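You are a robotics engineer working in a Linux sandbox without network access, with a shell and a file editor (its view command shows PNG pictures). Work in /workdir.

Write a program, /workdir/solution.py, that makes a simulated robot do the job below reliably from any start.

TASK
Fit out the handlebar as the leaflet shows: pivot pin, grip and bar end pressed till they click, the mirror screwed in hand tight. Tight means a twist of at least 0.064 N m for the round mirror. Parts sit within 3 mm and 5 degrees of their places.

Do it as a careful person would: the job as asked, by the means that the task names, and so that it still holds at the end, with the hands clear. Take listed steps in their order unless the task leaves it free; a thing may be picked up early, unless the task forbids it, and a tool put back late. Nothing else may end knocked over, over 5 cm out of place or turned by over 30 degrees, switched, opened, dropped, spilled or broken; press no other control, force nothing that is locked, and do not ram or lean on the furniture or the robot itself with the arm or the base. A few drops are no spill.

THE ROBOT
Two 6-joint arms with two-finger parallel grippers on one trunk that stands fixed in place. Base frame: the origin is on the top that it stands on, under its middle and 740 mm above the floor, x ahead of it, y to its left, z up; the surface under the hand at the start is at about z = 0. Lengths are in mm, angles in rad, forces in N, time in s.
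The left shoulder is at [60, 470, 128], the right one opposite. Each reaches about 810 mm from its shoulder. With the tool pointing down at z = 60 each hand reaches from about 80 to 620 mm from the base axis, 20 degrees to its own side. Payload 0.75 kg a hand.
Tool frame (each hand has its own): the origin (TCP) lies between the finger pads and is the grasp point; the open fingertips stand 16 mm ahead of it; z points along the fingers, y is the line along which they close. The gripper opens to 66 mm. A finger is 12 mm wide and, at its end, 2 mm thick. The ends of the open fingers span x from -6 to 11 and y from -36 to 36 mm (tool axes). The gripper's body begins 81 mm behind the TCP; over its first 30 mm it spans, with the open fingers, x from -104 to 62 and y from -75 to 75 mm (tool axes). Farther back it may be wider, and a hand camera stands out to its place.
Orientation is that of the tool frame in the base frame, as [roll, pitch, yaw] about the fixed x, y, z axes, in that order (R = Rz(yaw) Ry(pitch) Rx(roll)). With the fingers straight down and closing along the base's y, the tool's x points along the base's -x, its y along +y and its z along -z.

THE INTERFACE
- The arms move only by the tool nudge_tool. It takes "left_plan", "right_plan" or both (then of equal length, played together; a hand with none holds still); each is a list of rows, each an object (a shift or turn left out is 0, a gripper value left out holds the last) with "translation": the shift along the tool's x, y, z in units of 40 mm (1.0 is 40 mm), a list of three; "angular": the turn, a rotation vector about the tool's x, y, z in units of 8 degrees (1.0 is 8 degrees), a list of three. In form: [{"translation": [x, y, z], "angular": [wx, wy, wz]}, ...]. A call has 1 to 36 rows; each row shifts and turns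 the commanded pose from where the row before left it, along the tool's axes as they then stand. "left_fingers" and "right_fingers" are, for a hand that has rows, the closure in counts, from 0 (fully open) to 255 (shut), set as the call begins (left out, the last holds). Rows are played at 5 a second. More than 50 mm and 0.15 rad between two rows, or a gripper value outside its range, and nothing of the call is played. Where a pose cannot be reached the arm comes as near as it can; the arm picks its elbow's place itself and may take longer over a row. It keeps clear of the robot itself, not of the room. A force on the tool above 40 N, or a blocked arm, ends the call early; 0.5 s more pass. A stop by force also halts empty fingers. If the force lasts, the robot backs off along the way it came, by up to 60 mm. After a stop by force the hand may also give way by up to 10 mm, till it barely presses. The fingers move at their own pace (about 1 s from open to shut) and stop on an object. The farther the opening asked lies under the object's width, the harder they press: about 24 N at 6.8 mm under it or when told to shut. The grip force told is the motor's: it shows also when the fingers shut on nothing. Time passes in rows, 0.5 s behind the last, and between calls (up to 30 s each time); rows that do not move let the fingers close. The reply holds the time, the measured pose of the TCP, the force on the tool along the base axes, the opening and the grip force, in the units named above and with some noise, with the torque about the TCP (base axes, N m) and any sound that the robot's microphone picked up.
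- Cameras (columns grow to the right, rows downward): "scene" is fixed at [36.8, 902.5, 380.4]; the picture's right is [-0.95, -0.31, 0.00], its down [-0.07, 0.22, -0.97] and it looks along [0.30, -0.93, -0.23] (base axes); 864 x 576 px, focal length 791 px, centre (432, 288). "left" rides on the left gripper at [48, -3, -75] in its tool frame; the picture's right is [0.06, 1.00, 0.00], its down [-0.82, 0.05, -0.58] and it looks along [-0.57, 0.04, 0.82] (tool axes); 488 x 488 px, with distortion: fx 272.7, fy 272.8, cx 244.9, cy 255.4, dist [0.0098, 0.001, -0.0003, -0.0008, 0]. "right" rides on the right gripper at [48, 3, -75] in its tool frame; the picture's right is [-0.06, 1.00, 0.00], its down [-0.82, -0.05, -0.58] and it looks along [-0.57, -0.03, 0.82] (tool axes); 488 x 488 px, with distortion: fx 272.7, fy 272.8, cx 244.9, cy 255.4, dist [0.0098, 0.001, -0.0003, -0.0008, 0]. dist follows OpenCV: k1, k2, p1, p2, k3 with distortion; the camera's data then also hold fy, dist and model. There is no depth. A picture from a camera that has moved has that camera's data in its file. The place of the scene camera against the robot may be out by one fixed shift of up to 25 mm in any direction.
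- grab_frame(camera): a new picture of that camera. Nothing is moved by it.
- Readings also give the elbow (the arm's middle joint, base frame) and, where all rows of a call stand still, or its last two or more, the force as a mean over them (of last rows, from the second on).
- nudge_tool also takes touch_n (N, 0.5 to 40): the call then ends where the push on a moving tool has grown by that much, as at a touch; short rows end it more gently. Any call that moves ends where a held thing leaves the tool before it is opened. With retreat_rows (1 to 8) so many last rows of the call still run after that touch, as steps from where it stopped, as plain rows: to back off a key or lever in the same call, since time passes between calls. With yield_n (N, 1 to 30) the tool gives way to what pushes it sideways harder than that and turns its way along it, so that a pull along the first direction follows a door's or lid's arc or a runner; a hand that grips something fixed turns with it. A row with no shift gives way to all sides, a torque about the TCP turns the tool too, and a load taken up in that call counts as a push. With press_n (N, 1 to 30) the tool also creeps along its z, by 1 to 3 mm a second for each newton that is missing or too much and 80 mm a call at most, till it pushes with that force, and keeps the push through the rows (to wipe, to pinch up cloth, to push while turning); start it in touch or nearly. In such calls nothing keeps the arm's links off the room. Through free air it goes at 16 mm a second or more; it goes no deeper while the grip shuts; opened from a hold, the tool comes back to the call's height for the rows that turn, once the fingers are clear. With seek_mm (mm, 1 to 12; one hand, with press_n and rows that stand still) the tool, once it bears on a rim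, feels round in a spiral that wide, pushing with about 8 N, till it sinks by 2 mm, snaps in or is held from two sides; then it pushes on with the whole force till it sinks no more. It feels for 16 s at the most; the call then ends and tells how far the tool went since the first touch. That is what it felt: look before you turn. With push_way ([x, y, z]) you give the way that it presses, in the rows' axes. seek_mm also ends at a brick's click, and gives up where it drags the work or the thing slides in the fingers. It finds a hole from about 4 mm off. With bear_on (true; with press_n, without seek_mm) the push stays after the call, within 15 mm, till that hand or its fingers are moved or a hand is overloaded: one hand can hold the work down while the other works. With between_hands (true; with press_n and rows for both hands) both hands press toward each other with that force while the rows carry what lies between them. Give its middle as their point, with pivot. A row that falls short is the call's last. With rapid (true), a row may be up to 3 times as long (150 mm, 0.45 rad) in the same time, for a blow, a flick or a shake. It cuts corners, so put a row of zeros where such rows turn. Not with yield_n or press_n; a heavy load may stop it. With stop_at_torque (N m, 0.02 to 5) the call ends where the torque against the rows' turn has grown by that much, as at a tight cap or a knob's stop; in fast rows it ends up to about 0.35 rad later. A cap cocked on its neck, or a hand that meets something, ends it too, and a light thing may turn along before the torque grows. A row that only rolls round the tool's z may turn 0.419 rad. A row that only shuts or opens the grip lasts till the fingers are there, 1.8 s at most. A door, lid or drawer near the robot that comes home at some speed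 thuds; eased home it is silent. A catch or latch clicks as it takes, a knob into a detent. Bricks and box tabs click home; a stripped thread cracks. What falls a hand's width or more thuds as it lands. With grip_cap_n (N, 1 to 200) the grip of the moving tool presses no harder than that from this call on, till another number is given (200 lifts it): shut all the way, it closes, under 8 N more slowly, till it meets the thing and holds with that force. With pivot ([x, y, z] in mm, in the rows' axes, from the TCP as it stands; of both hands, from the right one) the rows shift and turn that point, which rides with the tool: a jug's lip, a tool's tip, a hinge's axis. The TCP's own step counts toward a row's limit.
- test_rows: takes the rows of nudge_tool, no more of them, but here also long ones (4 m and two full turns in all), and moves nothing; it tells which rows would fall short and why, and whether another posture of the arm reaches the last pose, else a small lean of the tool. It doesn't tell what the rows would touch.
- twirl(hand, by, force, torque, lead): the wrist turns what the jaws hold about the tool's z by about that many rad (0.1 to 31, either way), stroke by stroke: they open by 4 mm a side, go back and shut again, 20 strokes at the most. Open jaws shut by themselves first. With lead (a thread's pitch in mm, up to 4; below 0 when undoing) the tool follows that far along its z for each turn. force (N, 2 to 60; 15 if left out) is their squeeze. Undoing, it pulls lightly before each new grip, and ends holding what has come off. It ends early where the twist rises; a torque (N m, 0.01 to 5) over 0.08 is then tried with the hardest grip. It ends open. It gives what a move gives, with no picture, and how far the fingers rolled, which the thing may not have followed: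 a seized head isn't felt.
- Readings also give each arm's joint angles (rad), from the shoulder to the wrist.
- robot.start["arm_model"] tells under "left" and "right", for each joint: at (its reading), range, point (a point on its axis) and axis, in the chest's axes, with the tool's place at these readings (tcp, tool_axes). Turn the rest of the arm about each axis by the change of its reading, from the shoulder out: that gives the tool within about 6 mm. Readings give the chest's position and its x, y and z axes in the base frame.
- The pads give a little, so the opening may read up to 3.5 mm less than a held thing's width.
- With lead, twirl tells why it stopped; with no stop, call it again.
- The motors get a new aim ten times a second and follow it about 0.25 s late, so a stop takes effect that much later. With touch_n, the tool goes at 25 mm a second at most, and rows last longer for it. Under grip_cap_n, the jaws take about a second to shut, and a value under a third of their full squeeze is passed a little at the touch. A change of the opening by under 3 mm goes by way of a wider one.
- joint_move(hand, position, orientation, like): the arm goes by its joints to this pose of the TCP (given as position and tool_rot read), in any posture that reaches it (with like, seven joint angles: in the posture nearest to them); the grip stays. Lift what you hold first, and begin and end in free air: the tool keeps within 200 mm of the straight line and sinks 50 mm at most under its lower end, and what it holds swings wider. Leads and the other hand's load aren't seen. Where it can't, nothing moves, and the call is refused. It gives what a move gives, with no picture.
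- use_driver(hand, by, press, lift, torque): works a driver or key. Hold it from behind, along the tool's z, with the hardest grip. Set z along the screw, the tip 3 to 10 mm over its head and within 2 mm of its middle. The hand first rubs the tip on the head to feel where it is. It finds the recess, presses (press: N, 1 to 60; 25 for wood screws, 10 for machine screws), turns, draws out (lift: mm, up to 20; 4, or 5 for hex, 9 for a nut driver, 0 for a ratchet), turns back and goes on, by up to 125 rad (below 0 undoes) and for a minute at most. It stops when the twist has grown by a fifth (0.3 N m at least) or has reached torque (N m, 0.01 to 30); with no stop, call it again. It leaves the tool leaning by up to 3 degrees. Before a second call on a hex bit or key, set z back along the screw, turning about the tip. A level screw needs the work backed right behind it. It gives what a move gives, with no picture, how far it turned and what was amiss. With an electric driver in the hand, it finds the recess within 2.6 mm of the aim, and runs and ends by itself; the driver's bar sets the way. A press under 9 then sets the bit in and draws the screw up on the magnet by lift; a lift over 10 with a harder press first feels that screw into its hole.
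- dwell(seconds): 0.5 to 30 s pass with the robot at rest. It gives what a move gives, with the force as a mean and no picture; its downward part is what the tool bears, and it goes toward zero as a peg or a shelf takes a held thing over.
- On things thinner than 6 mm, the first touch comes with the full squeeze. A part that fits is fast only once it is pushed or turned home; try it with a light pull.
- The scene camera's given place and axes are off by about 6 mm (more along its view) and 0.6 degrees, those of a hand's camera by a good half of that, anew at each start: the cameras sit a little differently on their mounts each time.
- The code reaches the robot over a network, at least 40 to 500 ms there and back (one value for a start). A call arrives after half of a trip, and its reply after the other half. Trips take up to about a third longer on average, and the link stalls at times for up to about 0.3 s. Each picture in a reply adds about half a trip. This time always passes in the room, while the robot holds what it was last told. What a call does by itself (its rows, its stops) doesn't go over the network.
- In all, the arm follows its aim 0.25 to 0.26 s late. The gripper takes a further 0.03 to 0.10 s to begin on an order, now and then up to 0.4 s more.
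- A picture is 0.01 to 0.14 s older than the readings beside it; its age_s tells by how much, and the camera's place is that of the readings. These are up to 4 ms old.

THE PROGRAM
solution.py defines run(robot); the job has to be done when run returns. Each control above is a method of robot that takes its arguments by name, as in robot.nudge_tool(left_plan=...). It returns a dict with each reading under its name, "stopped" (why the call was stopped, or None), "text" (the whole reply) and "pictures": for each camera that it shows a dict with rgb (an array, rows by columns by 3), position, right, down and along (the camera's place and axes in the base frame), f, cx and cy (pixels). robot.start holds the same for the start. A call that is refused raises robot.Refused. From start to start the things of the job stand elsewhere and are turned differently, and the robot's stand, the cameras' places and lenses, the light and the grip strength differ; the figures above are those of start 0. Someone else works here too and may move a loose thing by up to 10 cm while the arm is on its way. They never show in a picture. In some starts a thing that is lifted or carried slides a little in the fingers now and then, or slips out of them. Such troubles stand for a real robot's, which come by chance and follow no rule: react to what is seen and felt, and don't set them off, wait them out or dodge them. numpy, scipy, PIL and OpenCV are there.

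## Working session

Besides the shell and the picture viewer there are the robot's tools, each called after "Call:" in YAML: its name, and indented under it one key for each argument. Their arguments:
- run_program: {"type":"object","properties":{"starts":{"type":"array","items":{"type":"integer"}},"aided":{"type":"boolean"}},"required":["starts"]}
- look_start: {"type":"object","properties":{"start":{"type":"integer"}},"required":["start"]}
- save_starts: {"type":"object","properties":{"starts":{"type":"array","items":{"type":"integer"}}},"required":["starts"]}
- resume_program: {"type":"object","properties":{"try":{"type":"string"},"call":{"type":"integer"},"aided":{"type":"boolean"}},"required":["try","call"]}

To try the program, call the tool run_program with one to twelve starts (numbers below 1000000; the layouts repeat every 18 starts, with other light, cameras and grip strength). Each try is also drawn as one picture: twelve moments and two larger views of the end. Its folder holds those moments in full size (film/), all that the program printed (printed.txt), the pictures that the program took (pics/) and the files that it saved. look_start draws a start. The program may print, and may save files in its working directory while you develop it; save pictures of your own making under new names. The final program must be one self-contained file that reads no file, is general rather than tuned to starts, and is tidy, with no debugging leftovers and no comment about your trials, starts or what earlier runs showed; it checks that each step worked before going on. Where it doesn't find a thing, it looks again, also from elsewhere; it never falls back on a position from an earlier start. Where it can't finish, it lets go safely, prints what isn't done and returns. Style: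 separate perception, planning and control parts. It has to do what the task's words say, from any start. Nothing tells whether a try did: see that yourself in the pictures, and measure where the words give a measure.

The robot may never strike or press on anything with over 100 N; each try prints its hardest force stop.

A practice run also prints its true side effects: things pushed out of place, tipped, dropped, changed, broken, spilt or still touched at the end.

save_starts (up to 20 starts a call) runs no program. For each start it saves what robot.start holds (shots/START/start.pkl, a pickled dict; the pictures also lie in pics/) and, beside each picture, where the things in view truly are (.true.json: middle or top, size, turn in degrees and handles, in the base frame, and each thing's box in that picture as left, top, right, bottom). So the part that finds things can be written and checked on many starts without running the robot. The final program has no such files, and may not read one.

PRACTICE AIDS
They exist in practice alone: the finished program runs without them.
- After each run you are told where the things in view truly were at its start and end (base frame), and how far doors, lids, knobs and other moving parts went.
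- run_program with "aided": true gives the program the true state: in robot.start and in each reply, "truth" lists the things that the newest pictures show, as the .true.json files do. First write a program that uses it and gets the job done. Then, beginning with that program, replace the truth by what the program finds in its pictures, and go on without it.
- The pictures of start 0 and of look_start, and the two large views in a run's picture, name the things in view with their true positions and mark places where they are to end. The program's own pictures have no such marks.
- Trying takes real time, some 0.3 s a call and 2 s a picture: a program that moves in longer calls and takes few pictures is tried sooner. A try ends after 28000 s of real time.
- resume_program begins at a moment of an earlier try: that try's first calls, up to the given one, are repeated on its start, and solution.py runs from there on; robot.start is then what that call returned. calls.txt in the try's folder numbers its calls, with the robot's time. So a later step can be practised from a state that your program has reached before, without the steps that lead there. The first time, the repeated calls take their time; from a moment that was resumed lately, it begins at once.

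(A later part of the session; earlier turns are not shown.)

```bash
cd /workdir; cat src/d_world.py src/f_plan.py
```

```text
# ======================================================================================
# Perception: one Kalman filter for the poses of all things and the errors of both arms
# ======================================================================================

STANDING = (0.05, 0.02)     # height (mm) and tilt (degrees) of what stands flat on the table
GOOD_SUPPORT = 0.5


def flat_spread(across, yaw_deg):
    return spread([across, across, STANDING[0]], [STANDING[1], STANDING[1], yaw_deg])


def reading_pose(reply, side):
    return pose(reply[side + "_position"], Rotation.from_euler("xyz", reply[side + "_tool_rot"]).as_matrix())


class Body:
    """A thing whose pose is estimated: in the base frame, on another body or in a hand."""

    def __init__(self, kind, cells):
        self.kind, self.cells = kind, cells
        self.parent = self.local = None

    @property
    def known(self):
        return self.local is not None

    @property
    def pose(self):
        return self.local if self.parent is None else self.parent.pose @ self.local

    def sensitivity(self, size):
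        """How the pose, in its own axes, follows the filter's state."""
        rows = np.zeros((6, size)) if self.parent is None else carrier(self.local) @ self.parent.sensitivity(size)
        rows[:, self.cells] += np.eye(6)
        return rows

    def correct(self, change):
        if self.known:
            self.local = self.local @ step_pose(change[self.cells])


class Arm:
    """An arm's readings, and a linear model of where its tool truly is.

    The last six terms are what the model leaves over near the posture of the latest picture.
    """
    TERMS = 36
    REMAINDER = np.diag([0.9, 0.9, 0.9, 0.004, 0.004, 0.004])
    REMAINDER_RANGE = 0.6

    def __init__(self, side, cells, start):
        self.side, self.cells, self.terms = side, cells, np.zeros(self.TERMS)
        self.anchor = np.zeros(6)
        self.take(start)
        picture = start["pictures"][side]
        axes = Rotation.from_matrix(np.c_[picture["right"], picture["down"], picture["along"]])
        self.mount = inverse(self.reading) @ pose(picture["position"], axes.as_matrix())
        self.mount_support = 0.0
        self.balance = colour_balance(picture)

    def take(self, reply):
        self.reading = reading_pose(reply, self.side)
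        self.joints = solve_joints(self.side, self.reading)
        self.width = reply[self.side + "_gripper_width"]
        self.force = np.array(reply[self.side + "_wrist_force"])
        self.torque = np.array(reply[self.side + "_torque"])
        self._model = self.model(self.reading)

    def nearness(self, joints):
        return np.exp(-np.linalg.norm(joints - self.anchor) / self.REMAINDER_RANGE)

    def model(self, reading):
        """Shift and turn of the tool (base axes) for each term: offsets, sag, gains, mounting."""
        joints, turn, position = solve_joints(self.side, reading), reading[:3, :3], reading[:3, 3]
        motion = jacobian(self.side, joints)
        weight = jacobian(self.side, joints, position - 110 * turn[:, 2])[2]
        travel = joints - (-np.sign(SHOULDERS[self.side][1]), 0.4, 1.2, 0, 1.4, 0)
        return np.hstack([motion * 0.03, motion * weight * 1e-4, motion * travel * 0.02,
                          carrier(pose(position - (300, 0, 100))) * (3, 3, 3, 0.02, 0.02, 0.02),
                          np.kron(np.eye(2), turn) * (1, 1, 1, 0.01, 0.01, 0.01),
                          self.REMAINDER * self.nearness(joints)])

    @property
    def pose(self):
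        error = self._model @ self.terms
        return pose(self.reading[:3, 3] + error[:3], rotation(error[3:]) @ self.reading[:3, :3])

    def reading_for(self, tool):
        """What the arm has to read for its tool to be truly at a pose."""
        reading = tool
        for _ in range(4):
            error = self.model(reading) @ self.terms
            reading = pose(tool[:3, 3] - error[:3], rotation(-error[3:]) @ tool[:3, :3])
        return reading

    def sensitivity(self, size):
        rows = np.zeros((6, size))
        rows[:, self.cells] = np.kron(np.eye(2), self.pose[:3, :3].T) @ self._model
        return rows

    def correct(self, change):
        self.terms = self.terms + change[self.cells]

    def move_anchor(self, covariance):
        """Lets the remainder fade by the way that the arm has come since the last picture."""
        kept = self.nearness(self.joints)
        cells = np.arange(self.cells.stop - 6, self.cells.stop)
        self.terms[-6:] *= kept
        covariance[cells] *= kept
        covariance[:, cells] *= kept
        covariance[cells, cells] += 1 - kept ** 2
        self.anchor = self.joints
        self._model = self.model(self.reading)

    def find_mount(self, picture):
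        """Sets the camera's place on the hand by the outline of the open fingers."""
        view = View(picture, self.mount, balance=self.balance)
        fit = fit_pose(gripper_shape(round(self.width)), view, np.eye(4), spread(3, 0.25))
        if fit.support > self.mount_support + 0.1:
            self.mount, self.mount_support = inverse(fit.pose) @ self.mount, fit.support

    def solids(self):
        return arm_solids(self.side, self.pose, self.width)


class World:
    """Everything that is believed about the room."""

    def __init__(self, start):
        self.arms = {side: Arm(side, slice(i * Arm.TERMS, (i + 1) * Arm.TERMS), start)
                     for i, side in enumerate(SHOULDERS)}
        first = 2 * Arm.TERMS
        kinds = (STUB, LEVER_BOARD, GRIP_BOARD, LEAFLET, STAND) + PARTS
        self.bodies = {kind: Body(kind, slice(first + 6 * i, first + 6 * i + 6)) for i, kind in enumerate(kinds)}
        self.covariance = np.eye(first + 6 * len(kinds))
        self.put(STAND, np.eye(4), flat_spread(1, 1))
        for side, arm in self.arms.items():
            arm.find_mount(start["pictures"][side])

    def __getitem__(self, kind):
        return self.bodies[kind]

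    def put(self, kind, where, covariance, parent=None):
        """Starts a body's estimate anew at a pose in the base frame."""
        body = self[kind]
        body.parent, body.local = parent, where if parent is None else inverse(parent.pose) @ where
        self.covariance[body.cells] = self.covariance[:, body.cells] = 0
        self.covariance[body.cells, body.cells] = covariance

    def forget(self, kind):
        self[kind].parent = self[kind].local = None

    def loosen(self, kind, covariance):
        """Allows for a body having moved."""
        cells = self[kind].cells
        self.covariance[cells, cells] += covariance

    def solids(self, without=()):
        return [(kind.shape, body.pose) for kind, body in self.bodies.items() if body.known and kind not in without]

    def view(self, side, picture):
        for arm in self.arms.values():
            arm.move_anchor(self.covariance)
        arm = self.arms[side]
        return self.aim(View(picture, None, balance=arm.balance), side)

    def aim(self, view, side, kind=None):
        """Gives a view the newest estimate of its camera and of all that may hide a thing."""
        arm = self.arms[side]
        view.camera = arm.pose @ arm.mount
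        view.covers = self.solids((kind, STAND, LEAFLET)) + arm.solids()[:1] + self.arms[OTHER[side]].solids()
        return view

    def doubt(self, side, kind):
        """How a body's pose, as a camera sees it, follows the state, and its covariance."""
        arm, body, size = self.arms[side], self[kind], len(self.covariance)
        rows = body.sensitivity(size) - carrier(inverse(arm.pose) @ body.pose) @ arm.sensitivity(size)
        middle = shift(*np.mean([piece.centre for piece in kind.shape], axis=0))
        sight = place(inverse(body.pose @ middle), place(arm.pose, arm.mount[:3, 3]))
        blur = spread(0.0005 * np.linalg.norm(sight), 0.08)
        blur[:3, :3] += 0.002 ** 2 * np.outer(sight, sight)
        return rows, rows @ self.covariance @ rows.T + carried(blur, inverse(middle))

    def observe(self, view, side, kind, least=GOOD_SUPPORT):
        """Fits a known body to a view; a fit that the picture bears out updates the filter."""
        rows, expected = self.doubt(side, kind)
        guess = self[kind].pose
        fit = best_fit(kind.shape, self.aim(view, side, kind), guess, expected)
        if fit.support >= least:
            gain = self.covariance @ rows.T @ np.linalg.inv(expected)
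            change = gain @ step_between(guess, fit.pose)
            self.covariance -= gain @ (expected - fit.covariance) @ gain.T
            self.covariance = (self.covariance + self.covariance.T) / 2
            for item in (*self.arms.values(), *self.bodies.values()):
                item.correct(change)
        return fit


# ======================================================================================
# Planning: clearances, paths, grasps and places to look from
# ======================================================================================

FAR = 40.0              # gaps beyond this are all alike
TRANSIT_GAP = 16.0
DOWNWARD = pose(turn=np.diag([-1.0, 1.0, -1.0]))
PAD_X, TIP_Z = 3.5, 16.0
OPEN = 66
HOVER, SPARE = 45.0, 18.0


def edge_points(shape, spacing):
    """Points along the edges of a shape, thinned out to about one in each cell of that size."""
    points = [np.linspace(start, end, int(np.linalg.norm(end - start) / spacing) + 2)
              for piece in shape if piece.paint for start, end in piece.points[piece.ends]]
    points = np.vstack(points)
    return points[np.unique(np.floor(points / spacing), axis=0, return_index=True)[1]]


@functools.lru_cache(maxsize=None)
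def hand_balls(width):
    """Balls (x, y, z, radius) that fill out the gripper, with more margin far from the tips."""
    finger = edge_points([piece for piece in gripper_shape(width) if piece.trust][1:], 5.0)
    side = [(*point, 0.04 * (TIP_Z - point[2])) for point in finger]
    side += [(x, width / 2 + 17, -62, 21) for x in (-11, 12)]
    side += [(x, y, -93, 24) for x in (-16, 16) for y in (15, 40, 62)]
    middle = [(48, 0, -86, 23), (-80, 0, -128, 41), (-45, 0, -135, 32), (0, 0, -140, 45), (0, 0, -195, 48)]
    return np.vstack([side, np.array(side) * (1, -1, 1, 1), middle])


@functools.lru_cache(maxsize=None)
def part_points(kind):
    return edge_points(kind.shape, 8.0)


def with_part(balls, kind, in_hand):
    points = place(in_hand, part_points(kind))
    return np.vstack([balls, np.c_[points, np.zeros(len(points))]])


def gaps_to(solids, points, radii):
    """The gap between each ball and the nearest solid or the table."""
    gaps = np.minimum(points[:, 2] - radii, FAR)
    for shape, where in solids:
        low, high = np.min([piece.low for piece in shape], 0), np.max([piece.high for piece in shape], 0)
        local = place(inverse(where), points)
        near = np.flatnonzero(np.maximum(low - local, local - high).max(axis=1) - radii < gaps)
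        local = local[near]
        for piece in shape if len(near) else ():
            bound = np.linalg.norm(local - np.clip(local, piece.low, piece.high), axis=1)
            close = bound - radii[near] < gaps[near]
            if piece.paint and close.any():
                depth, index = piece.depth(local[close]), near[close]
                distance = np.where(depth > 0, np.maximum(depth, bound[close]), depth)
                gaps[index] = np.minimum(gaps[index], distance - radii[index])
    return gaps


def clearances(side, tools, balls, solids):
    """The least gap between an arm and the solids at each of many tool poses."""
    links = posture(side, solve_joints(side, tools))
    hand = balls[:, :3] @ tools[:, :3, :3].transpose(0, 2, 1) + tools[:, None, :3, 3]
    forearm = np.linspace(links.elbow, links.wrist, 7, axis=1)[:, :-1]
    radii = np.tile(np.r_[balls[:, 3], np.full(6, 50.0)], len(tools))
    return gaps_to(solids, np.concatenate([hand, forearm], axis=1).reshape(-1, 3), radii).reshape(len(tools), -1).min(1)


def strain(side, tools):
    """The cost of tool poses that lean far or lie near the joints' limits; infinite beyond them."""
    joints = solve_joints(side, tools)
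    room = joint_room(joints)
    lean = np.arccos(np.clip(-tools[..., 2, 2], -1, 1))
    cost = lean ** 2 + 0.15 * joints[..., 3] ** 2 + 0.01 * joints[..., 5] ** 2 + 4 * np.maximum(0.25 - room, 0)
    return np.where(room > 0, cost, np.inf)


def choose(side, options, costs, balls, solids, least=0.5, ample=10.0):
    """The index and the cost of the best option, each a series of tool poses, or None."""
    costs = costs + strain(side, options).max(axis=1)
    order = np.argsort(costs)[:np.isfinite(costs).sum()]
    best = None
    for first in range(0, len(order), 16):
        batch = order[first:first + 16]
        if best and costs[batch[0]] >= best[1]:
            break
        gaps = clearances(side, options[batch].reshape(-1, 4, 4), balls, solids).reshape(len(batch), -1).min(1)
        totals = np.where(gaps >= least, costs[batch] + np.maximum(1 - gaps / ample, 0) ** 2, np.inf)
        if np.isfinite(totals.min()) and (not best or totals.min() < best[1]):
            best = batch[totals.argmin()], totals.min()
    return best


def distance_between(first, second):
    step = step_between(first, second)
    return np.linalg.norm(step[:3]) + 150 * np.linalg.norm(step[3:])


def straight_path(start, goal, spacing=12.0):
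    count = int(distance_between(start, goal) / spacing) + 1
    return np.array([blend(start, goal, share) for share in np.arange(1, count + 1) / count])


def joint_path(side, start, goal, spacing=15.0):
    first, last = solve_joints(side, np.array([start, goal]))
    count = int(np.abs(last - first) @ (450, 450, 400, 200, 200, 130) / spacing / 1.5) + 1
    return posture(side, np.linspace(first, last, count + 1)[1:]).tool


def plan_path(side, start, goal, balls, solids):
    """A free path as a list of tool poses: straight if that will do, else up, over and down."""
    def free(path, gap):
        reached = joint_room(solve_joints(side, path)).min() > -0.12
        return reached and all(clearances(side, path[i::4], balls, solids).min(initial=FAR) >= gap
                               for i in range(min(4, len(path))))

    def exits(end, gap):
        home = unit((SHOULDERS[side] - end[:3, 3]) * (1, 1, 0))
        ways = [shift(z=height) @ end for height in (40, 90, 150)] + [end @ shift(z=-back) for back in (50, 110)]
        ways += [shift(*home * 70 + EZ * height) @ end for height in (15, 70)]
        return [end] * int(gap >= TRANSIT_GAP - 4) + [
            way for way in ways if free(way[None], TRANSIT_GAP) and free(straight_path(end, way), min(gap, 12) - 1.5)]

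    ends = clearances(side, np.array([start, goal]), balls, solids)
    if distance_between(start, goal) < 90 and free(straight_path(start, goal), min(*ends, 8) - 1):
        return list(straight_path(start, goal))
    pairs = sorted(itertools.product(exits(start, ends[0]), exits(goal, ends[1])),
                   key=lambda pair: distance_between(start, pair[0]) + distance_between(pair[1], goal))
    random = np.random.default_rng(0)
    bows = [(0, -0.3 * k, -0.1 * k, 0, 0, 0) for k in range(3)] + list(
        random.normal((0, -0.4, 0, 0, 0, 0), (0.4, 0.3, 0.3, 0.3, 0.3, 0.5), (25, 6)))
    for bow, (first, last) in itertools.product(bows, pairs):
        middle = solve_joints(side, np.array([first, last])).mean(axis=0) + bow
        via = posture(side, np.clip(middle, JOINT_LOW, JOINT_HIGH)).tool
        over = np.vstack([joint_path(side, first, via), joint_path(side, via, last)])
        if free(over, TRANSIT_GAP - 5):
            return [*straight_path(start, first), *over, *straight_path(last, goal)]
    return None


@dataclass
class Hold:
    """A way to hold a part: the tool's pose in the part's frame, and the opening on the way in."""
    tool: np.ndarray
    cost: float
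    width: float
    opening: float


def pinch(point, turn, overlap, pad=PAD_X):
    """The tool pose whose pads meet at a point, with the fingertips reaching some way past it."""
    return shift(*point) @ turn @ shift(-pad, 0, overlap - TIP_Z)


def pinches(points, overlap, width, tilts, best_tilt, flip_cost, turn=DOWNWARD, pad=PAD_X):
    """Holds at points, with the wrist tilted toward the part's +x; unflipped, the camera is there too."""
    return [Hold(pinch(point, spin(EY, tilt * DEG) @ turn @ spin(EZ, np.pi * (1 - flip)), overlap, pad),
                 0.15 * rank + ((tilt - best_tilt) / 40) ** 2 + flip * min(flip_cost, 9), width, min(width + SPARE, OPEN))
            for rank, point in enumerate(points) for tilt in tilts for flip in range(1 + (flip_cost < np.inf))]


def holds(kind):
    if kind is LEVER:
        return [hold for roll in (0, -20, 20) for hold in pinches(
            [(62, 25.1, 0), (78, 25.3, 0), (98, 24.5, 0)], 4, 8.5, (-30, -15, 0, 15, 30), 0, 0,
            spin(EX, roll * DEG) @ DOWNWARD)]
    if kind is PIN:
        return pinches([(0, 0, 10.7)], 4.5, 12.8, (-55, -45, -30, -15, 0, 15, 30, 45, 55), 15, np.inf)
    if kind is RING:
        return pinches([(0, 0, 0)], 5, 36, (-30, -15, 0, 12, 24, 36, 50, 65), 24, 1.5, pad=2)
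    if kind is TUBE:
        return pinches([(5, 0, 0), (-10, 0, 0), (18, 0, 0)], 7, 27, (-30, -15, 0, 15, 30), 10, 1)
    if kind is GRIP:
        return pinches([(5, 0, 0), (-10, 0, 0), (18, 0, 0)], 8, 34.2, (-30, -15, 0, 15, 30), 10, 1)
    if kind is PLUG:
        return pinches([(15, 0, 0)], 5.5, 30.8, (-30, -15, 0, 15, 30, 45, 60), 15, 1)
    return pinches([(0, 1.2, MIRROR_HEAD)], 10, 19.4, (0,), 0, 0, pad=0)


def rolls(kind, count):
    """Turns of a part about its axis."""
    return np.array([spin(kind.axis, angle) for angle in np.arange(count) * 2 * np.pi / count])


def vantages(target, distances, lowest=25):
    """Camera poses that look at a point from all round, with the point above the fingers in the picture."""
    cameras = []
    for distance, height, bearing in itertools.product(distances, range(lowest, 90, 12), range(0, 360, 20)):
        sight = -rotation(EZ * bearing * DEG) @ rotation(-EY * height * DEG) @ EX
        across = unit(np.cross(EZ, sight))
        upright = pose(target - distance * sight, np.c_[across, np.cross(sight, across), sight])
        cameras += [upright @ spin(EZ, roll * DEG) @ spin(EX, -14 * DEG) for roll in range(0, 360, 45)]
    return np.array(cameras)


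def plan_vantage(arm, points, distances, solids, covers, height=55, unlike=()):
    """A tool pose from which the camera sees the points, from about that height and from a new side."""
    target = points.mean(axis=0)
    cameras = vantages(target, distances, min(height, 25))
    tools = cameras @ inverse(arm.mount)
    reached = np.isfinite(strain(arm.side, tools))
    eyes, tools = cameras[reached, :3, 3], tools[reached]
    ranges = np.linalg.norm(eyes - target, axis=1)
    ways = (eyes - target) / ranges[:, None]
    costs = ((np.arcsin(ways[:, 2]) / DEG - height) / 30) ** 2 + (ranges / distances[0] - 1) * 1.5
    costs += 0.15 * np.abs(solve_joints(arm.side, tools) - arm.joints) @ (1, 1, 1, 0.5, 0.5, 0.5)
    costs += sum(3 * (ways @ unit(eye - target)) ** 4 for eye in unlike)
    places, index = np.unique(eyes.round(1), axis=0, return_inverse=True)
    costs += 5 * np.array([hidden_from(eye, points, covers).mean() for eye in places])[index.ravel()]
    best = choose(arm.side, tools[:, None], costs, hand_balls(OPEN), solids, TRANSIT_GAP, 30)
    return best and tools[best[0]]


def plan_mating(side, kind, seat, in_hand, distances, width, solids, least=0.5):
    """The roll of a held part that lets it go to its seat from those distances, and the cost."""
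    ends = seat @ rolls(kind, 1 if kind is LEVER else 24)
    options = np.stack([ends @ shift(*kind.axis * distance) @ inverse(in_hand) for distance in distances], axis=1)
    best = choose(side, options, np.zeros(len(ends)), hand_balls(round(width)), solids, least, ample=4)
    return best and (ends[best[0]], best[1])


def plan_pick(side, kind, where, seat, distances, solids, seat_solids):
    """The best hold with which a part can be both taken and fitted, and the part's pose rolled to suit."""
    best = (np.inf, None)
    for hold in sorted(holds(kind), key=lambda hold: hold.cost):
        if hold.cost >= best[0]:
            break
        poses = where @ rolls(kind, 36 if kind.round else 1)
        options = np.stack([poses @ hold.tool @ shift(z=-back) for back in (0, 12, HOVER)], axis=1)
        taken = choose(side, options, np.zeros(len(poses)), hand_balls(round(hold.opening)), solids, -0.5, 3)
        if taken and hold.cost + taken[1] < best[0]:
            fitted = plan_mating(side, kind, seat, inverse(hold.tool), distances, hold.width + 8, seat_solids)
            if fitted and hold.cost + taken[1] + fitted[1] < best[0]:
                best = hold.cost + taken[1] + fitted[1], (hold, poses[taken[0]])
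    return best[1]


def tool_for(kind, target, in_hand, near):
    """The tool pose that puts a held part on a target; a free roll is set to keep the tool as it is."""
    if kind is not LEVER:
        now = (near @ in_hand)[:3, :3]
        target = pose(target[:3, 3], turn_between(now @ kind.axis, target[:3, :3] @ kind.axis) @ now)
    return target @ inverse(in_hand)


def stub_holds(end):
    """Holds on the stub's post or on its bar, for sliding it over the mat."""
    if end == "post":
        return pinches([(-121, 0, 84)], 4, 39.4, (-40, -25, -10, 5), -15, 0)
    return [hold for roll in (0, -20, 20, -40, 40) for hold in pinches(
        [(55, 0, BAR_Z)], 9, 22, (-5, 10, 25, 40), 15, 0, spin(EX, roll * DEG) @ DOWNWARD)]


def plan_two_holds(path, solids):
    """For each hand a hold with which the two can slide the stub along a path, or None."""
    path = np.array(path)[np.linspace(0, len(path) - 1, 5).round().astype(int)]
    best = (np.inf, None)
    for sides in itertools.permutations(SHOULDERS):
        chosen, total, others = {}, 0, []
        for side, end in zip(sides, ("post", "bar")):
            options = stub_holds(end)
            tools = np.array([[path[0] @ hold.tool @ shift(z=-HOVER), *(path @ hold.tool)] for hold in options])
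            costs = np.array([hold.cost for hold in options])
            for step, other in enumerate(others):
                costs[clearances(side, tools[:, step], hand_balls(OPEN), other) < 6] = np.inf
            costs[clearances(side, tools[:, 1], hand_balls(OPEN), [(STUB.shape, path[0])]) < 2] = np.inf
            found = choose(side, tools, costs, hand_balls(OPEN), solids, 8, 25)
            if not found:
                break
            chosen[side], total = options[found[0]], total + found[1]
            others = [arm_solids(side, tool, OPEN) for tool in tools[found[0]]]
        else:
            best = min(best, (total, chosen), key=lambda option: option[0])
    return best[1]
```

```bash
cd /workdir; cat src/g_control.py src/h_skills.py
```

```text
# ======================================================================================
# Control
# ======================================================================================

STIFFNESS = np.array([190.0, 300, 320, 70, 170, 16]) * 1000      # N mm / rad, for each joint
LANDING = 0.002                                                 # scatter of a joint that stick-slips to rest
MAX_ROWS = 36


class Setback(Exception):
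    """Something did not go as meant; the step is to be looked at and tried again."""


def dead_band(side, joints):
    """The middle and the half width of the commands, less the reading, at which each joint stays put."""
    links = posture(side, joints)
    drop = jacobian(side, joints, links.tool[:3, 3] - 110 * links.tool[:3, 2])[2]
    elbow = UPPER_ARM * np.sin(joints[1] + ELBOW_OFFSET)
    upper = np.array([2.6, 1.8 - 0.019 * elbow, 0, 1.9, 3.2, 2.3])
    lower = np.array([-2.6, -25.6 + 0.015 * drop[1] - 0.072 * elbow, -12.7, -1.9, -3.6, -1.4])
    return ((upper + lower) / 2 + drop * (0, 0, 0, 0.083, 0.047, 0)) / 1000, (upper - lower) / 2000


class Hand:
    """Moves one arm's tool to true poses, making up for sag and for the joints' friction."""

    def __init__(self, rig, side):
        self.rig, self.side, self.arm = rig, side, rig.world.arms[side]
        self.command, self.command_known = self.arm.reading, False
        self.lean = np.zeros(6)         # where in its dead band each joint's command stands, -1 to 1
        self.trim = np.zeros(6)

    @property
    def pose(self):
        return self.arm.pose

    def joints_for(self, tool):
        return solve_joints(self.side, self.arm.reading_for(tool))

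    def aim(self, joints, force=(0, 0, 0)):
        """The command that brings the joints to these readings and pushes with a force there."""
        middle, half = dead_band(self.side, joints)
        push = jacobian(self.side, joints)[:3].T @ force / STIFFNESS
        return posture(self.side, joints + middle + self.trim + self.lean * half + push).tool

    def aims_along(self, path, force=(0, 0, 0)):
        aims, before = [], self.arm.joints
        for tool in path:
            joints = self.joints_for(tool)
            self.lean = np.clip(self.lean + (joints - before) / LANDING, -1, 1)
            aims.append(self.aim(joints, force))
            before = joints
        return aims

    def rows(self, aims):
        """Relative rows that lead the command through these poses."""
        rows = []
        for aim in aims:
            step = step_between(self.command, aim)
            count = int(max(np.linalg.norm(step[:3]) / 48, np.linalg.norm(step[3:]) / 0.145)) + 1
            poses = [blend(self.command, aim, i / count) for i in range(count + 1)]
            for step in map(step_between, poses, poses[1:]):
                rows.append({"translation": (step[:3] / 40).tolist(), "angular": (step[3:] / (8 * DEG)).tolist()})
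            self.command = aim
        return rows

    def lose_command(self):
        self.command, self.command_known = self.arm.reading, False
        self.lean[:] = 0

    def fix_command(self):
        """Rows are relative, so after a stop the command is set to a known pose again, in free air."""
        if not self.command_known:
            self.lean[:] = 0
            self.command, self.command_known = self.aim(self.arm.joints), True
            self.rig.call("joint_move", hand=self.side, position=self.command[:3, 3].tolist(),
                          orientation=Rotation.from_matrix(self.command[:3, :3]).as_euler("xyz").tolist(),
                          like=list(self.rig.reply[self.side + "_joint angles"]))

    def rest(self, joints):
        """The command in the middle of the dead band, at which the arm neither creeps nor presses."""
        self.lean[:] = 0
        return self.aim(joints)

    def follow(self, path, pace=32.0, force=None, **options):
        """Runs along true poses, so many mm a row. With a force, it is still pushing at the end."""
        path = paced([self.pose, *path], pace)
        aims = self.aims_along(path, np.zeros(3) if force is None else force)
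        aims.append(aims[-1])
        if force is None:
            aims.append(self.rest(self.joints_for(path[-1])))
        self.rig.play({self: aims}, **options)

    def travel(self, path):
        self.fix_command()
        self.follow(path)

    def line(self, goal, pace=12.0, **options):
        self.follow(straight_path(self.pose, goal, pace / 2), pace, **options)

    def relax(self):
        self.rig.play({self: [self.rest(self.arm.joints)]})

    def settle(self, goal, frame=None, within=0.5, turn=0.5 * DEG, tries=8):
        """Brings a frame on the tool to its goal in free air, by short pulses of the fewest joints."""
        frame = goal if frame is None else frame
        weights = np.kron(np.eye(2), frame[:3, :3].T) / np.r_[np.ones(3) * within, np.ones(3) * turn][:, None]
        for _ in range(tries):
            wanted = self.joints_for(goal) - self.arm.joints
            point = frame[:3, 3] - goal[:3, 3] + self.arm.reading[:3, 3]
            effect = weights @ jacobian(self.side, self.arm.joints, point)
            if np.abs(effect @ wanted).max() < 1:
                return True
            change = cheapest_change(effect, wanted)
            target = self.arm.joints + change
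            self.lean = np.sign(change)
            self.rig.play({self: [self.aim(target)] * 2 + [self.rest(target)]})
            self.trim += np.clip(0.25 * (target - self.arm.joints), -0.001, 0.001) * (change != 0)
        return False

    def grip(self, width, **options):
        counts = int(np.clip(round(255 * (1 - width / OPEN)), 0, 255))
        self.rig.play({self: [self.command]}, **{self.side + "_fingers": counts}, **options)


def cheapest_change(effect, wanted):
    """The joint steps that leave the least error, given that each joint that moves lands with scatter."""
    best, miss = (np.inf, None), effect @ wanted
    for moved in itertools.product((False, True), repeat=6):
        moved, change = np.array(moved), np.zeros(6)
        if moved.any():
            change[moved] = np.linalg.lstsq(effect[:, moved], miss, rcond=None)[0]
            cost = np.sum((effect @ change - miss) ** 2) + LANDING ** 2 * np.sum(effect[:, moved] ** 2)
            best = min(best, (cost, change), key=lambda option: option[0])
    return best[1]


def paced(path, pace):
    """Poses about a pace apart along a path, closer together where it starts and ends."""
    steps = np.array(list(map(step_between, path, path[1:])))
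    lengths = np.maximum(np.linalg.norm(steps[:, :3], axis=1), 200 * np.linalg.norm(steps[:, 3:], axis=1)) + 1e-6
    marks = np.cumsum(lengths)
    count = int(marks[-1] / pace) + 1
    shares = np.r_[0.5, np.ones(count - 1), 0.5] if count > 1 else np.ones(1)
    at = np.cumsum(shares) / shares.sum() * marks[-1]
    index = np.minimum(np.searchsorted(marks, at), len(marks) - 1)
    return [path[i] @ step_pose(steps[i] * (1 - (marks[i] - mark) / lengths[i])) for i, mark in zip(index, at)]


class Rig:
    """The link to the robot. Every reply goes to the world's estimate."""

    def __init__(self, robot):
        self.robot, self.reply = robot, robot.start
        self.world = World(robot.start)
        self.hands = {side: Hand(self, side) for side in SHOULDERS}
        self.heard = ""

    def call(self, control, **arguments):
        try:
            self.reply = getattr(self.robot, control)(**arguments)
        except self.robot.Refused as refusal:
            for hand in self.hands.values():
                hand.lose_command()
            raise Setback(f"the robot refused a move ({refusal})") from refusal
        for arm in self.world.arms.values():
            arm.take(self.reply)
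        self.heard += str(self.reply.get("heard") or "")
        return self.reply

    def play(self, aims, **options):
        """Leads the commands of one hand or both through their poses."""
        plans = {hand: hand.rows(poses) for hand, poses in aims.items()}
        count = max(map(len, plans.values()))
        for first in range(0, count, MAX_ROWS):
            rows = {hand.side + "_plan": (plan + [{"translation": [0, 0, 0]}] * count)[first:min(first + MAX_ROWS, count)]
                    for hand, plan in plans.items()}
            reply = self.call("nudge_tool", **rows, **options)
            if reply["stopped"] or "out of reach" in reply["text"]:
                for hand in plans:
                    hand.lose_command()
                raise Setback(f"a move ended early ({reply['stopped'] or 'out of reach'})")

    def pictures(self, *sides):
        """New views, taken with the arms at rest and freshly read."""
        self.call("dwell", seconds=0.5)
        taken = [self.robot.grab_frame(camera=side)["pictures"][side] for side in sides]
        return [self.world.view(side, picture) for side, picture in zip(sides, taken)]


# ======================================================================================
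# Skills: looking, moving, taking and sliding
# ======================================================================================

FIXTURES = (STUB, LEVER_BOARD, GRIP_BOARD)
# How far from its seat each part first meets the stub, and where on the part that happens.
MOUTHS = {LEVER: (20.9, (2.5, -9, 0)), PIN: (22.1, (0, 0, -16.5)), RING: (126.3, (-2.5, 0, 0)),
          TUBE: (121.3, (-59.5, 0, 0)), GRIP: (114.0, (-59, 0, 0)), PLUG: (29.7, (-28, 0, 0)),
          MIRROR: (10.0, (0, 0, 0))}
STAGING = 22.0
WRIST_SWING = 2.75


def parking(side):
    sign = np.sign(SHOULDERS[side][1])
    return flat_pose(250, 370 * sign, -0.5 * sign, 270) @ DOWNWARD


class Skills:
    def __init__(self, robot):
        self.rig = Rig(robot)
        self.world, self.hands = self.rig.world, self.rig.hands

    # ---- looking ---------------------------------------------------------------------

    def look(self, sides, *kinds):
        """Takes pictures and refits the fixtures and these things; gives the best support of each."""
        views = dict(zip(sides, self.rig.pictures(*sides)))
        supports = {}
        for kind in FIXTURES + kinds:
            fits = [self.world.observe(view, side, kind) for side, view in views.items() if self.world[kind].known]
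            supports[kind] = max((fit.support for fit in fits), default=0)
        return supports

    def go_to_see(self, side, points, distances, without=(), reserved=(), **options):
        """Takes a hand's camera to where it sees the points; False if there is no such place."""
        covers = [*self.world.solids(without), *self.world.arms[OTHER[side]].solids(), *reserved]
        goal = plan_vantage(self.world.arms[side], points, distances, [*self.obstacles(side), *reserved], covers,
                            **options)
        if goal is not None:
            self.travel(side, goal)
        return goal is not None

    def eye(self, side):
        arm = self.world.arms[side]
        return place(arm.pose, arm.mount[:3, 3])

    # ---- moving ----------------------------------------------------------------------

    def held(self, side):
        return [kind for kind in PARTS if self.world[kind].parent is self.world.arms[side]]

    def obstacles(self, side, *without):
        return self.world.solids((*without, *self.held(side))) + self.world.arms[OTHER[side]].solids()

    def way_to(self, side, goal, *without):
        hand = self.hands[side]
        balls = hand_balls(round(hand.arm.width))
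        for kind in self.held(side):
            balls = with_part(balls, kind, self.world[kind].local)
        return plan_path(side, hand.pose, goal, balls, self.obstacles(side, *without))

    def travel(self, side, goal, *without):
        """Moves a hand through free air; the other hand makes way if it has to."""
        path = self.way_to(side, goal, *without)
        aside = None if path else self.way_to(OTHER[side], parking(OTHER[side]))
        if aside:
            self.hands[OTHER[side]].travel(aside)
            path = self.way_to(side, goal, *without)
        if not path:
            raise Setback(f"no free way for the {side} hand")
        self.hands[side].travel(path)

    def park(self, side):
        if distance_between(self.hands[side].pose, parking(side)) > 30:
            self.travel(side, parking(side))

    # ---- taking and letting go -------------------------------------------------------

    def seat(self, kind):
        return self.world[STUB].pose @ kind.seat

    def way_in(self, kind):
        return 1.5, MOUTHS[kind][0], MOUTHS[kind][0] + STAGING

    def seat_obstacles(self, kind):
        return [(part.shape, self.world[part].pose) for part in (STUB, LEVER_BOARD, GRIP_BOARD, LEAFLET, STAND, *PARTS)
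                if part is not kind and self.world[part].known]

    def study(self, side, kind, unlike=()):
        """Has a close look at a thing that is not held."""
        points = place(self.world[kind].pose, part_points(kind))
        self.go_to_see(side, points[::len(points) // 24 + 1], (170, 200, 240), without=[kind], unlike=unlike)
        return self.look([side], kind)[kind] >= GOOD_SUPPORT

    def hover(self, side, kind):
        """Puts the open hand over a part; gives the hold and the tool pose for it."""
        body = self.world[kind]
        for _ in range(3):
            seen = body.pose
            plan = plan_pick(side, kind, seen, self.seat(kind), self.way_in(kind),
                             self.obstacles(side, kind), self.seat_obstacles(kind))
            if plan is None:
                raise Setback(f"no way to take the {kind.name}")
            hold, rolled = plan
            self.travel(side, rolled @ hold.tool @ shift(z=-HOVER))
            if self.look([side], kind)[kind] < GOOD_SUPPORT:
                raise Setback(f"the {kind.name} is not where it was")
            goal = body.pose @ inverse(seen) @ rolled @ hold.tool
            if distance_between(goal, rolled @ hold.tool) < 8:
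                return hold, goal
        raise Setback(f"the {kind.name} does not stay put")

    def take(self, side, kind):
        hand = self.hands[side]
        hold, goal = self.hover(side, kind)
        hand.grip(hold.opening)
        hand.line(goal @ shift(z=-14))
        hand.settle(goal @ shift(z=-14), within=1.2, turn=DEG, tries=3)
        hand.line(goal, pace=6)
        hand.settle(goal, within=0.8, turn=DEG, tries=4)
        hand.grip(0)
        if abs(hand.arm.width - hold.width + 1.5) > 3.5:
            raise Setback(f"the fingers missed the {kind.name}")
        pads = shift(PAD_X, 0, 10)
        slip = step_between(goal @ pads, hand.pose @ pads) * (1, 0, 1, kind is LEVER, 1, 0)
        in_hand = inverse(hold.tool @ pads @ step_pose(slip) @ inverse(pads))
        self.world.put(kind, hand.pose @ in_hand, carried(spread([1.2, 0.4, 1.2], [2, 2, 1]), inverse(pads) @ in_hand),
                       hand.arm)
        hand.line(shift(z=35) @ hand.pose, pace=8)

    # ---- sliding the stub ------------------------------------------------------------

    def slide_stub(self, path, chosen):
        """Slides the stub along a path of poses with both hands."""
        stub = self.world[STUB]
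        for side, hold in chosen.items():
            self.travel(side, stub.pose @ hold.tool @ shift(z=-HOVER))
        self.look(list(chosen))
        for side, hold in chosen.items():
            self.hands[side].line(stub.pose @ hold.tool)
            self.hands[side].settle(stub.pose @ hold.tool, within=1.5, turn=1.5 * DEG, tries=2)
        for side, hold in chosen.items():
            self.hands[side].grip(0)
        aims = {}
        for side, hold in chosen.items():
            hand, tools = self.hands[side], np.array(path) @ hold.tool
            ways = np.gradient(tools[:, :3, 3], axis=0)
            aims[hand] = [hand.aims_along([tool], 0 * unit(way))[0] for tool, way in zip(tools, ways)]
        self.rig.play(aims)


    # ---- fitting ---------------------------------------------------------------------

    def offset(self, kind):
        """How far a part is from its seat along its axis, and how far its leading end is off that axis."""
        tip = np.array(MOUTHS[kind][1])
        miss = place(inverse(self.seat(kind)) @ self.world[kind].pose, tip) - tip
        return miss @ kind.axis, miss - (miss @ kind.axis) * kind.axis

    def tool_at(self, side, kind, distance, aside=(0, 0, 0)):
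        target = self.seat(kind) @ shift(*kind.axis * distance + aside)
        return tool_for(kind, target, self.world[kind].local, self.hands[side].pose)

    def present(self, side, kind):
        """Brings a held part before its seat, where the cameras of both hands see it."""
        hand, in_hand, (mouth, tip) = self.hands[side], self.world[kind].local, MOUTHS[kind]
        plan = plan_mating(side, kind, self.seat(kind), in_hand, self.way_in(kind), hand.arm.width + 8,
                           self.seat_obstacles(kind), least=-2.5)
        if plan is None:
            raise Setback(f"the {kind.name} cannot be fitted as it is held")
        goal = plan[0] @ shift(*kind.axis * (mouth + STAGING)) @ inverse(in_hand)
        self.travel(side, goal @ spin(EZ, (kind is MIRROR) * (-WRIST_SWING - hand.joints_for(goal)[5])))
        around = np.vstack([np.eye(3), -np.eye(3)]) * 14
        points = place(self.seat(kind), tip + kind.axis * (mouth + 12) + around)
        tools = [self.tool_at(side, kind, distance) for distance in np.linspace(0, mouth, int(mouth / 50) + 2)]
        if kind is MIRROR:
            tools = tools[0] @ rolls(kind, 8)
        stroke = [solid for tool in tools for solid in arm_solids(side, tool, hand.arm.width)[:2]]
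        self.go_to_see(OTHER[side], points, (130, 160, 200, 250), [kind], stroke, height=25, unlike=[self.eye(side)])

    def line_up(self, side, kind, gap):
        hand, (mouth, tip) = self.hands[side], MOUTHS[kind]
        for _ in range(4):
            if self.look([side, OTHER[side]], kind)[kind] < GOOD_SUPPORT:
                raise Setback(f"the {kind.name} is not seen in the hand")
            distance, aside = self.offset(kind)
            if abs(distance - mouth - gap) < 2 and np.linalg.norm(aside) < 0.7:
                return
            goal = self.tool_at(side, kind, mouth + gap)
            if distance_between(hand.pose, goal) > 4:
                hand.line(goal, pace=6)
            hand.settle(goal, self.seat(kind) @ shift(*tip + kind.axis * mouth), 0.5 + kind.axis, DEG, tries=5)

    def advance(self, side, kind, distance, force=0.0, pace=4.0):
        hand = self.hands[side]
        hand.line(self.tool_at(side, kind, distance), pace, force=-force * self.seat(kind)[:3, :3] @ kind.axis)
        return self.offset(kind)[0]
```

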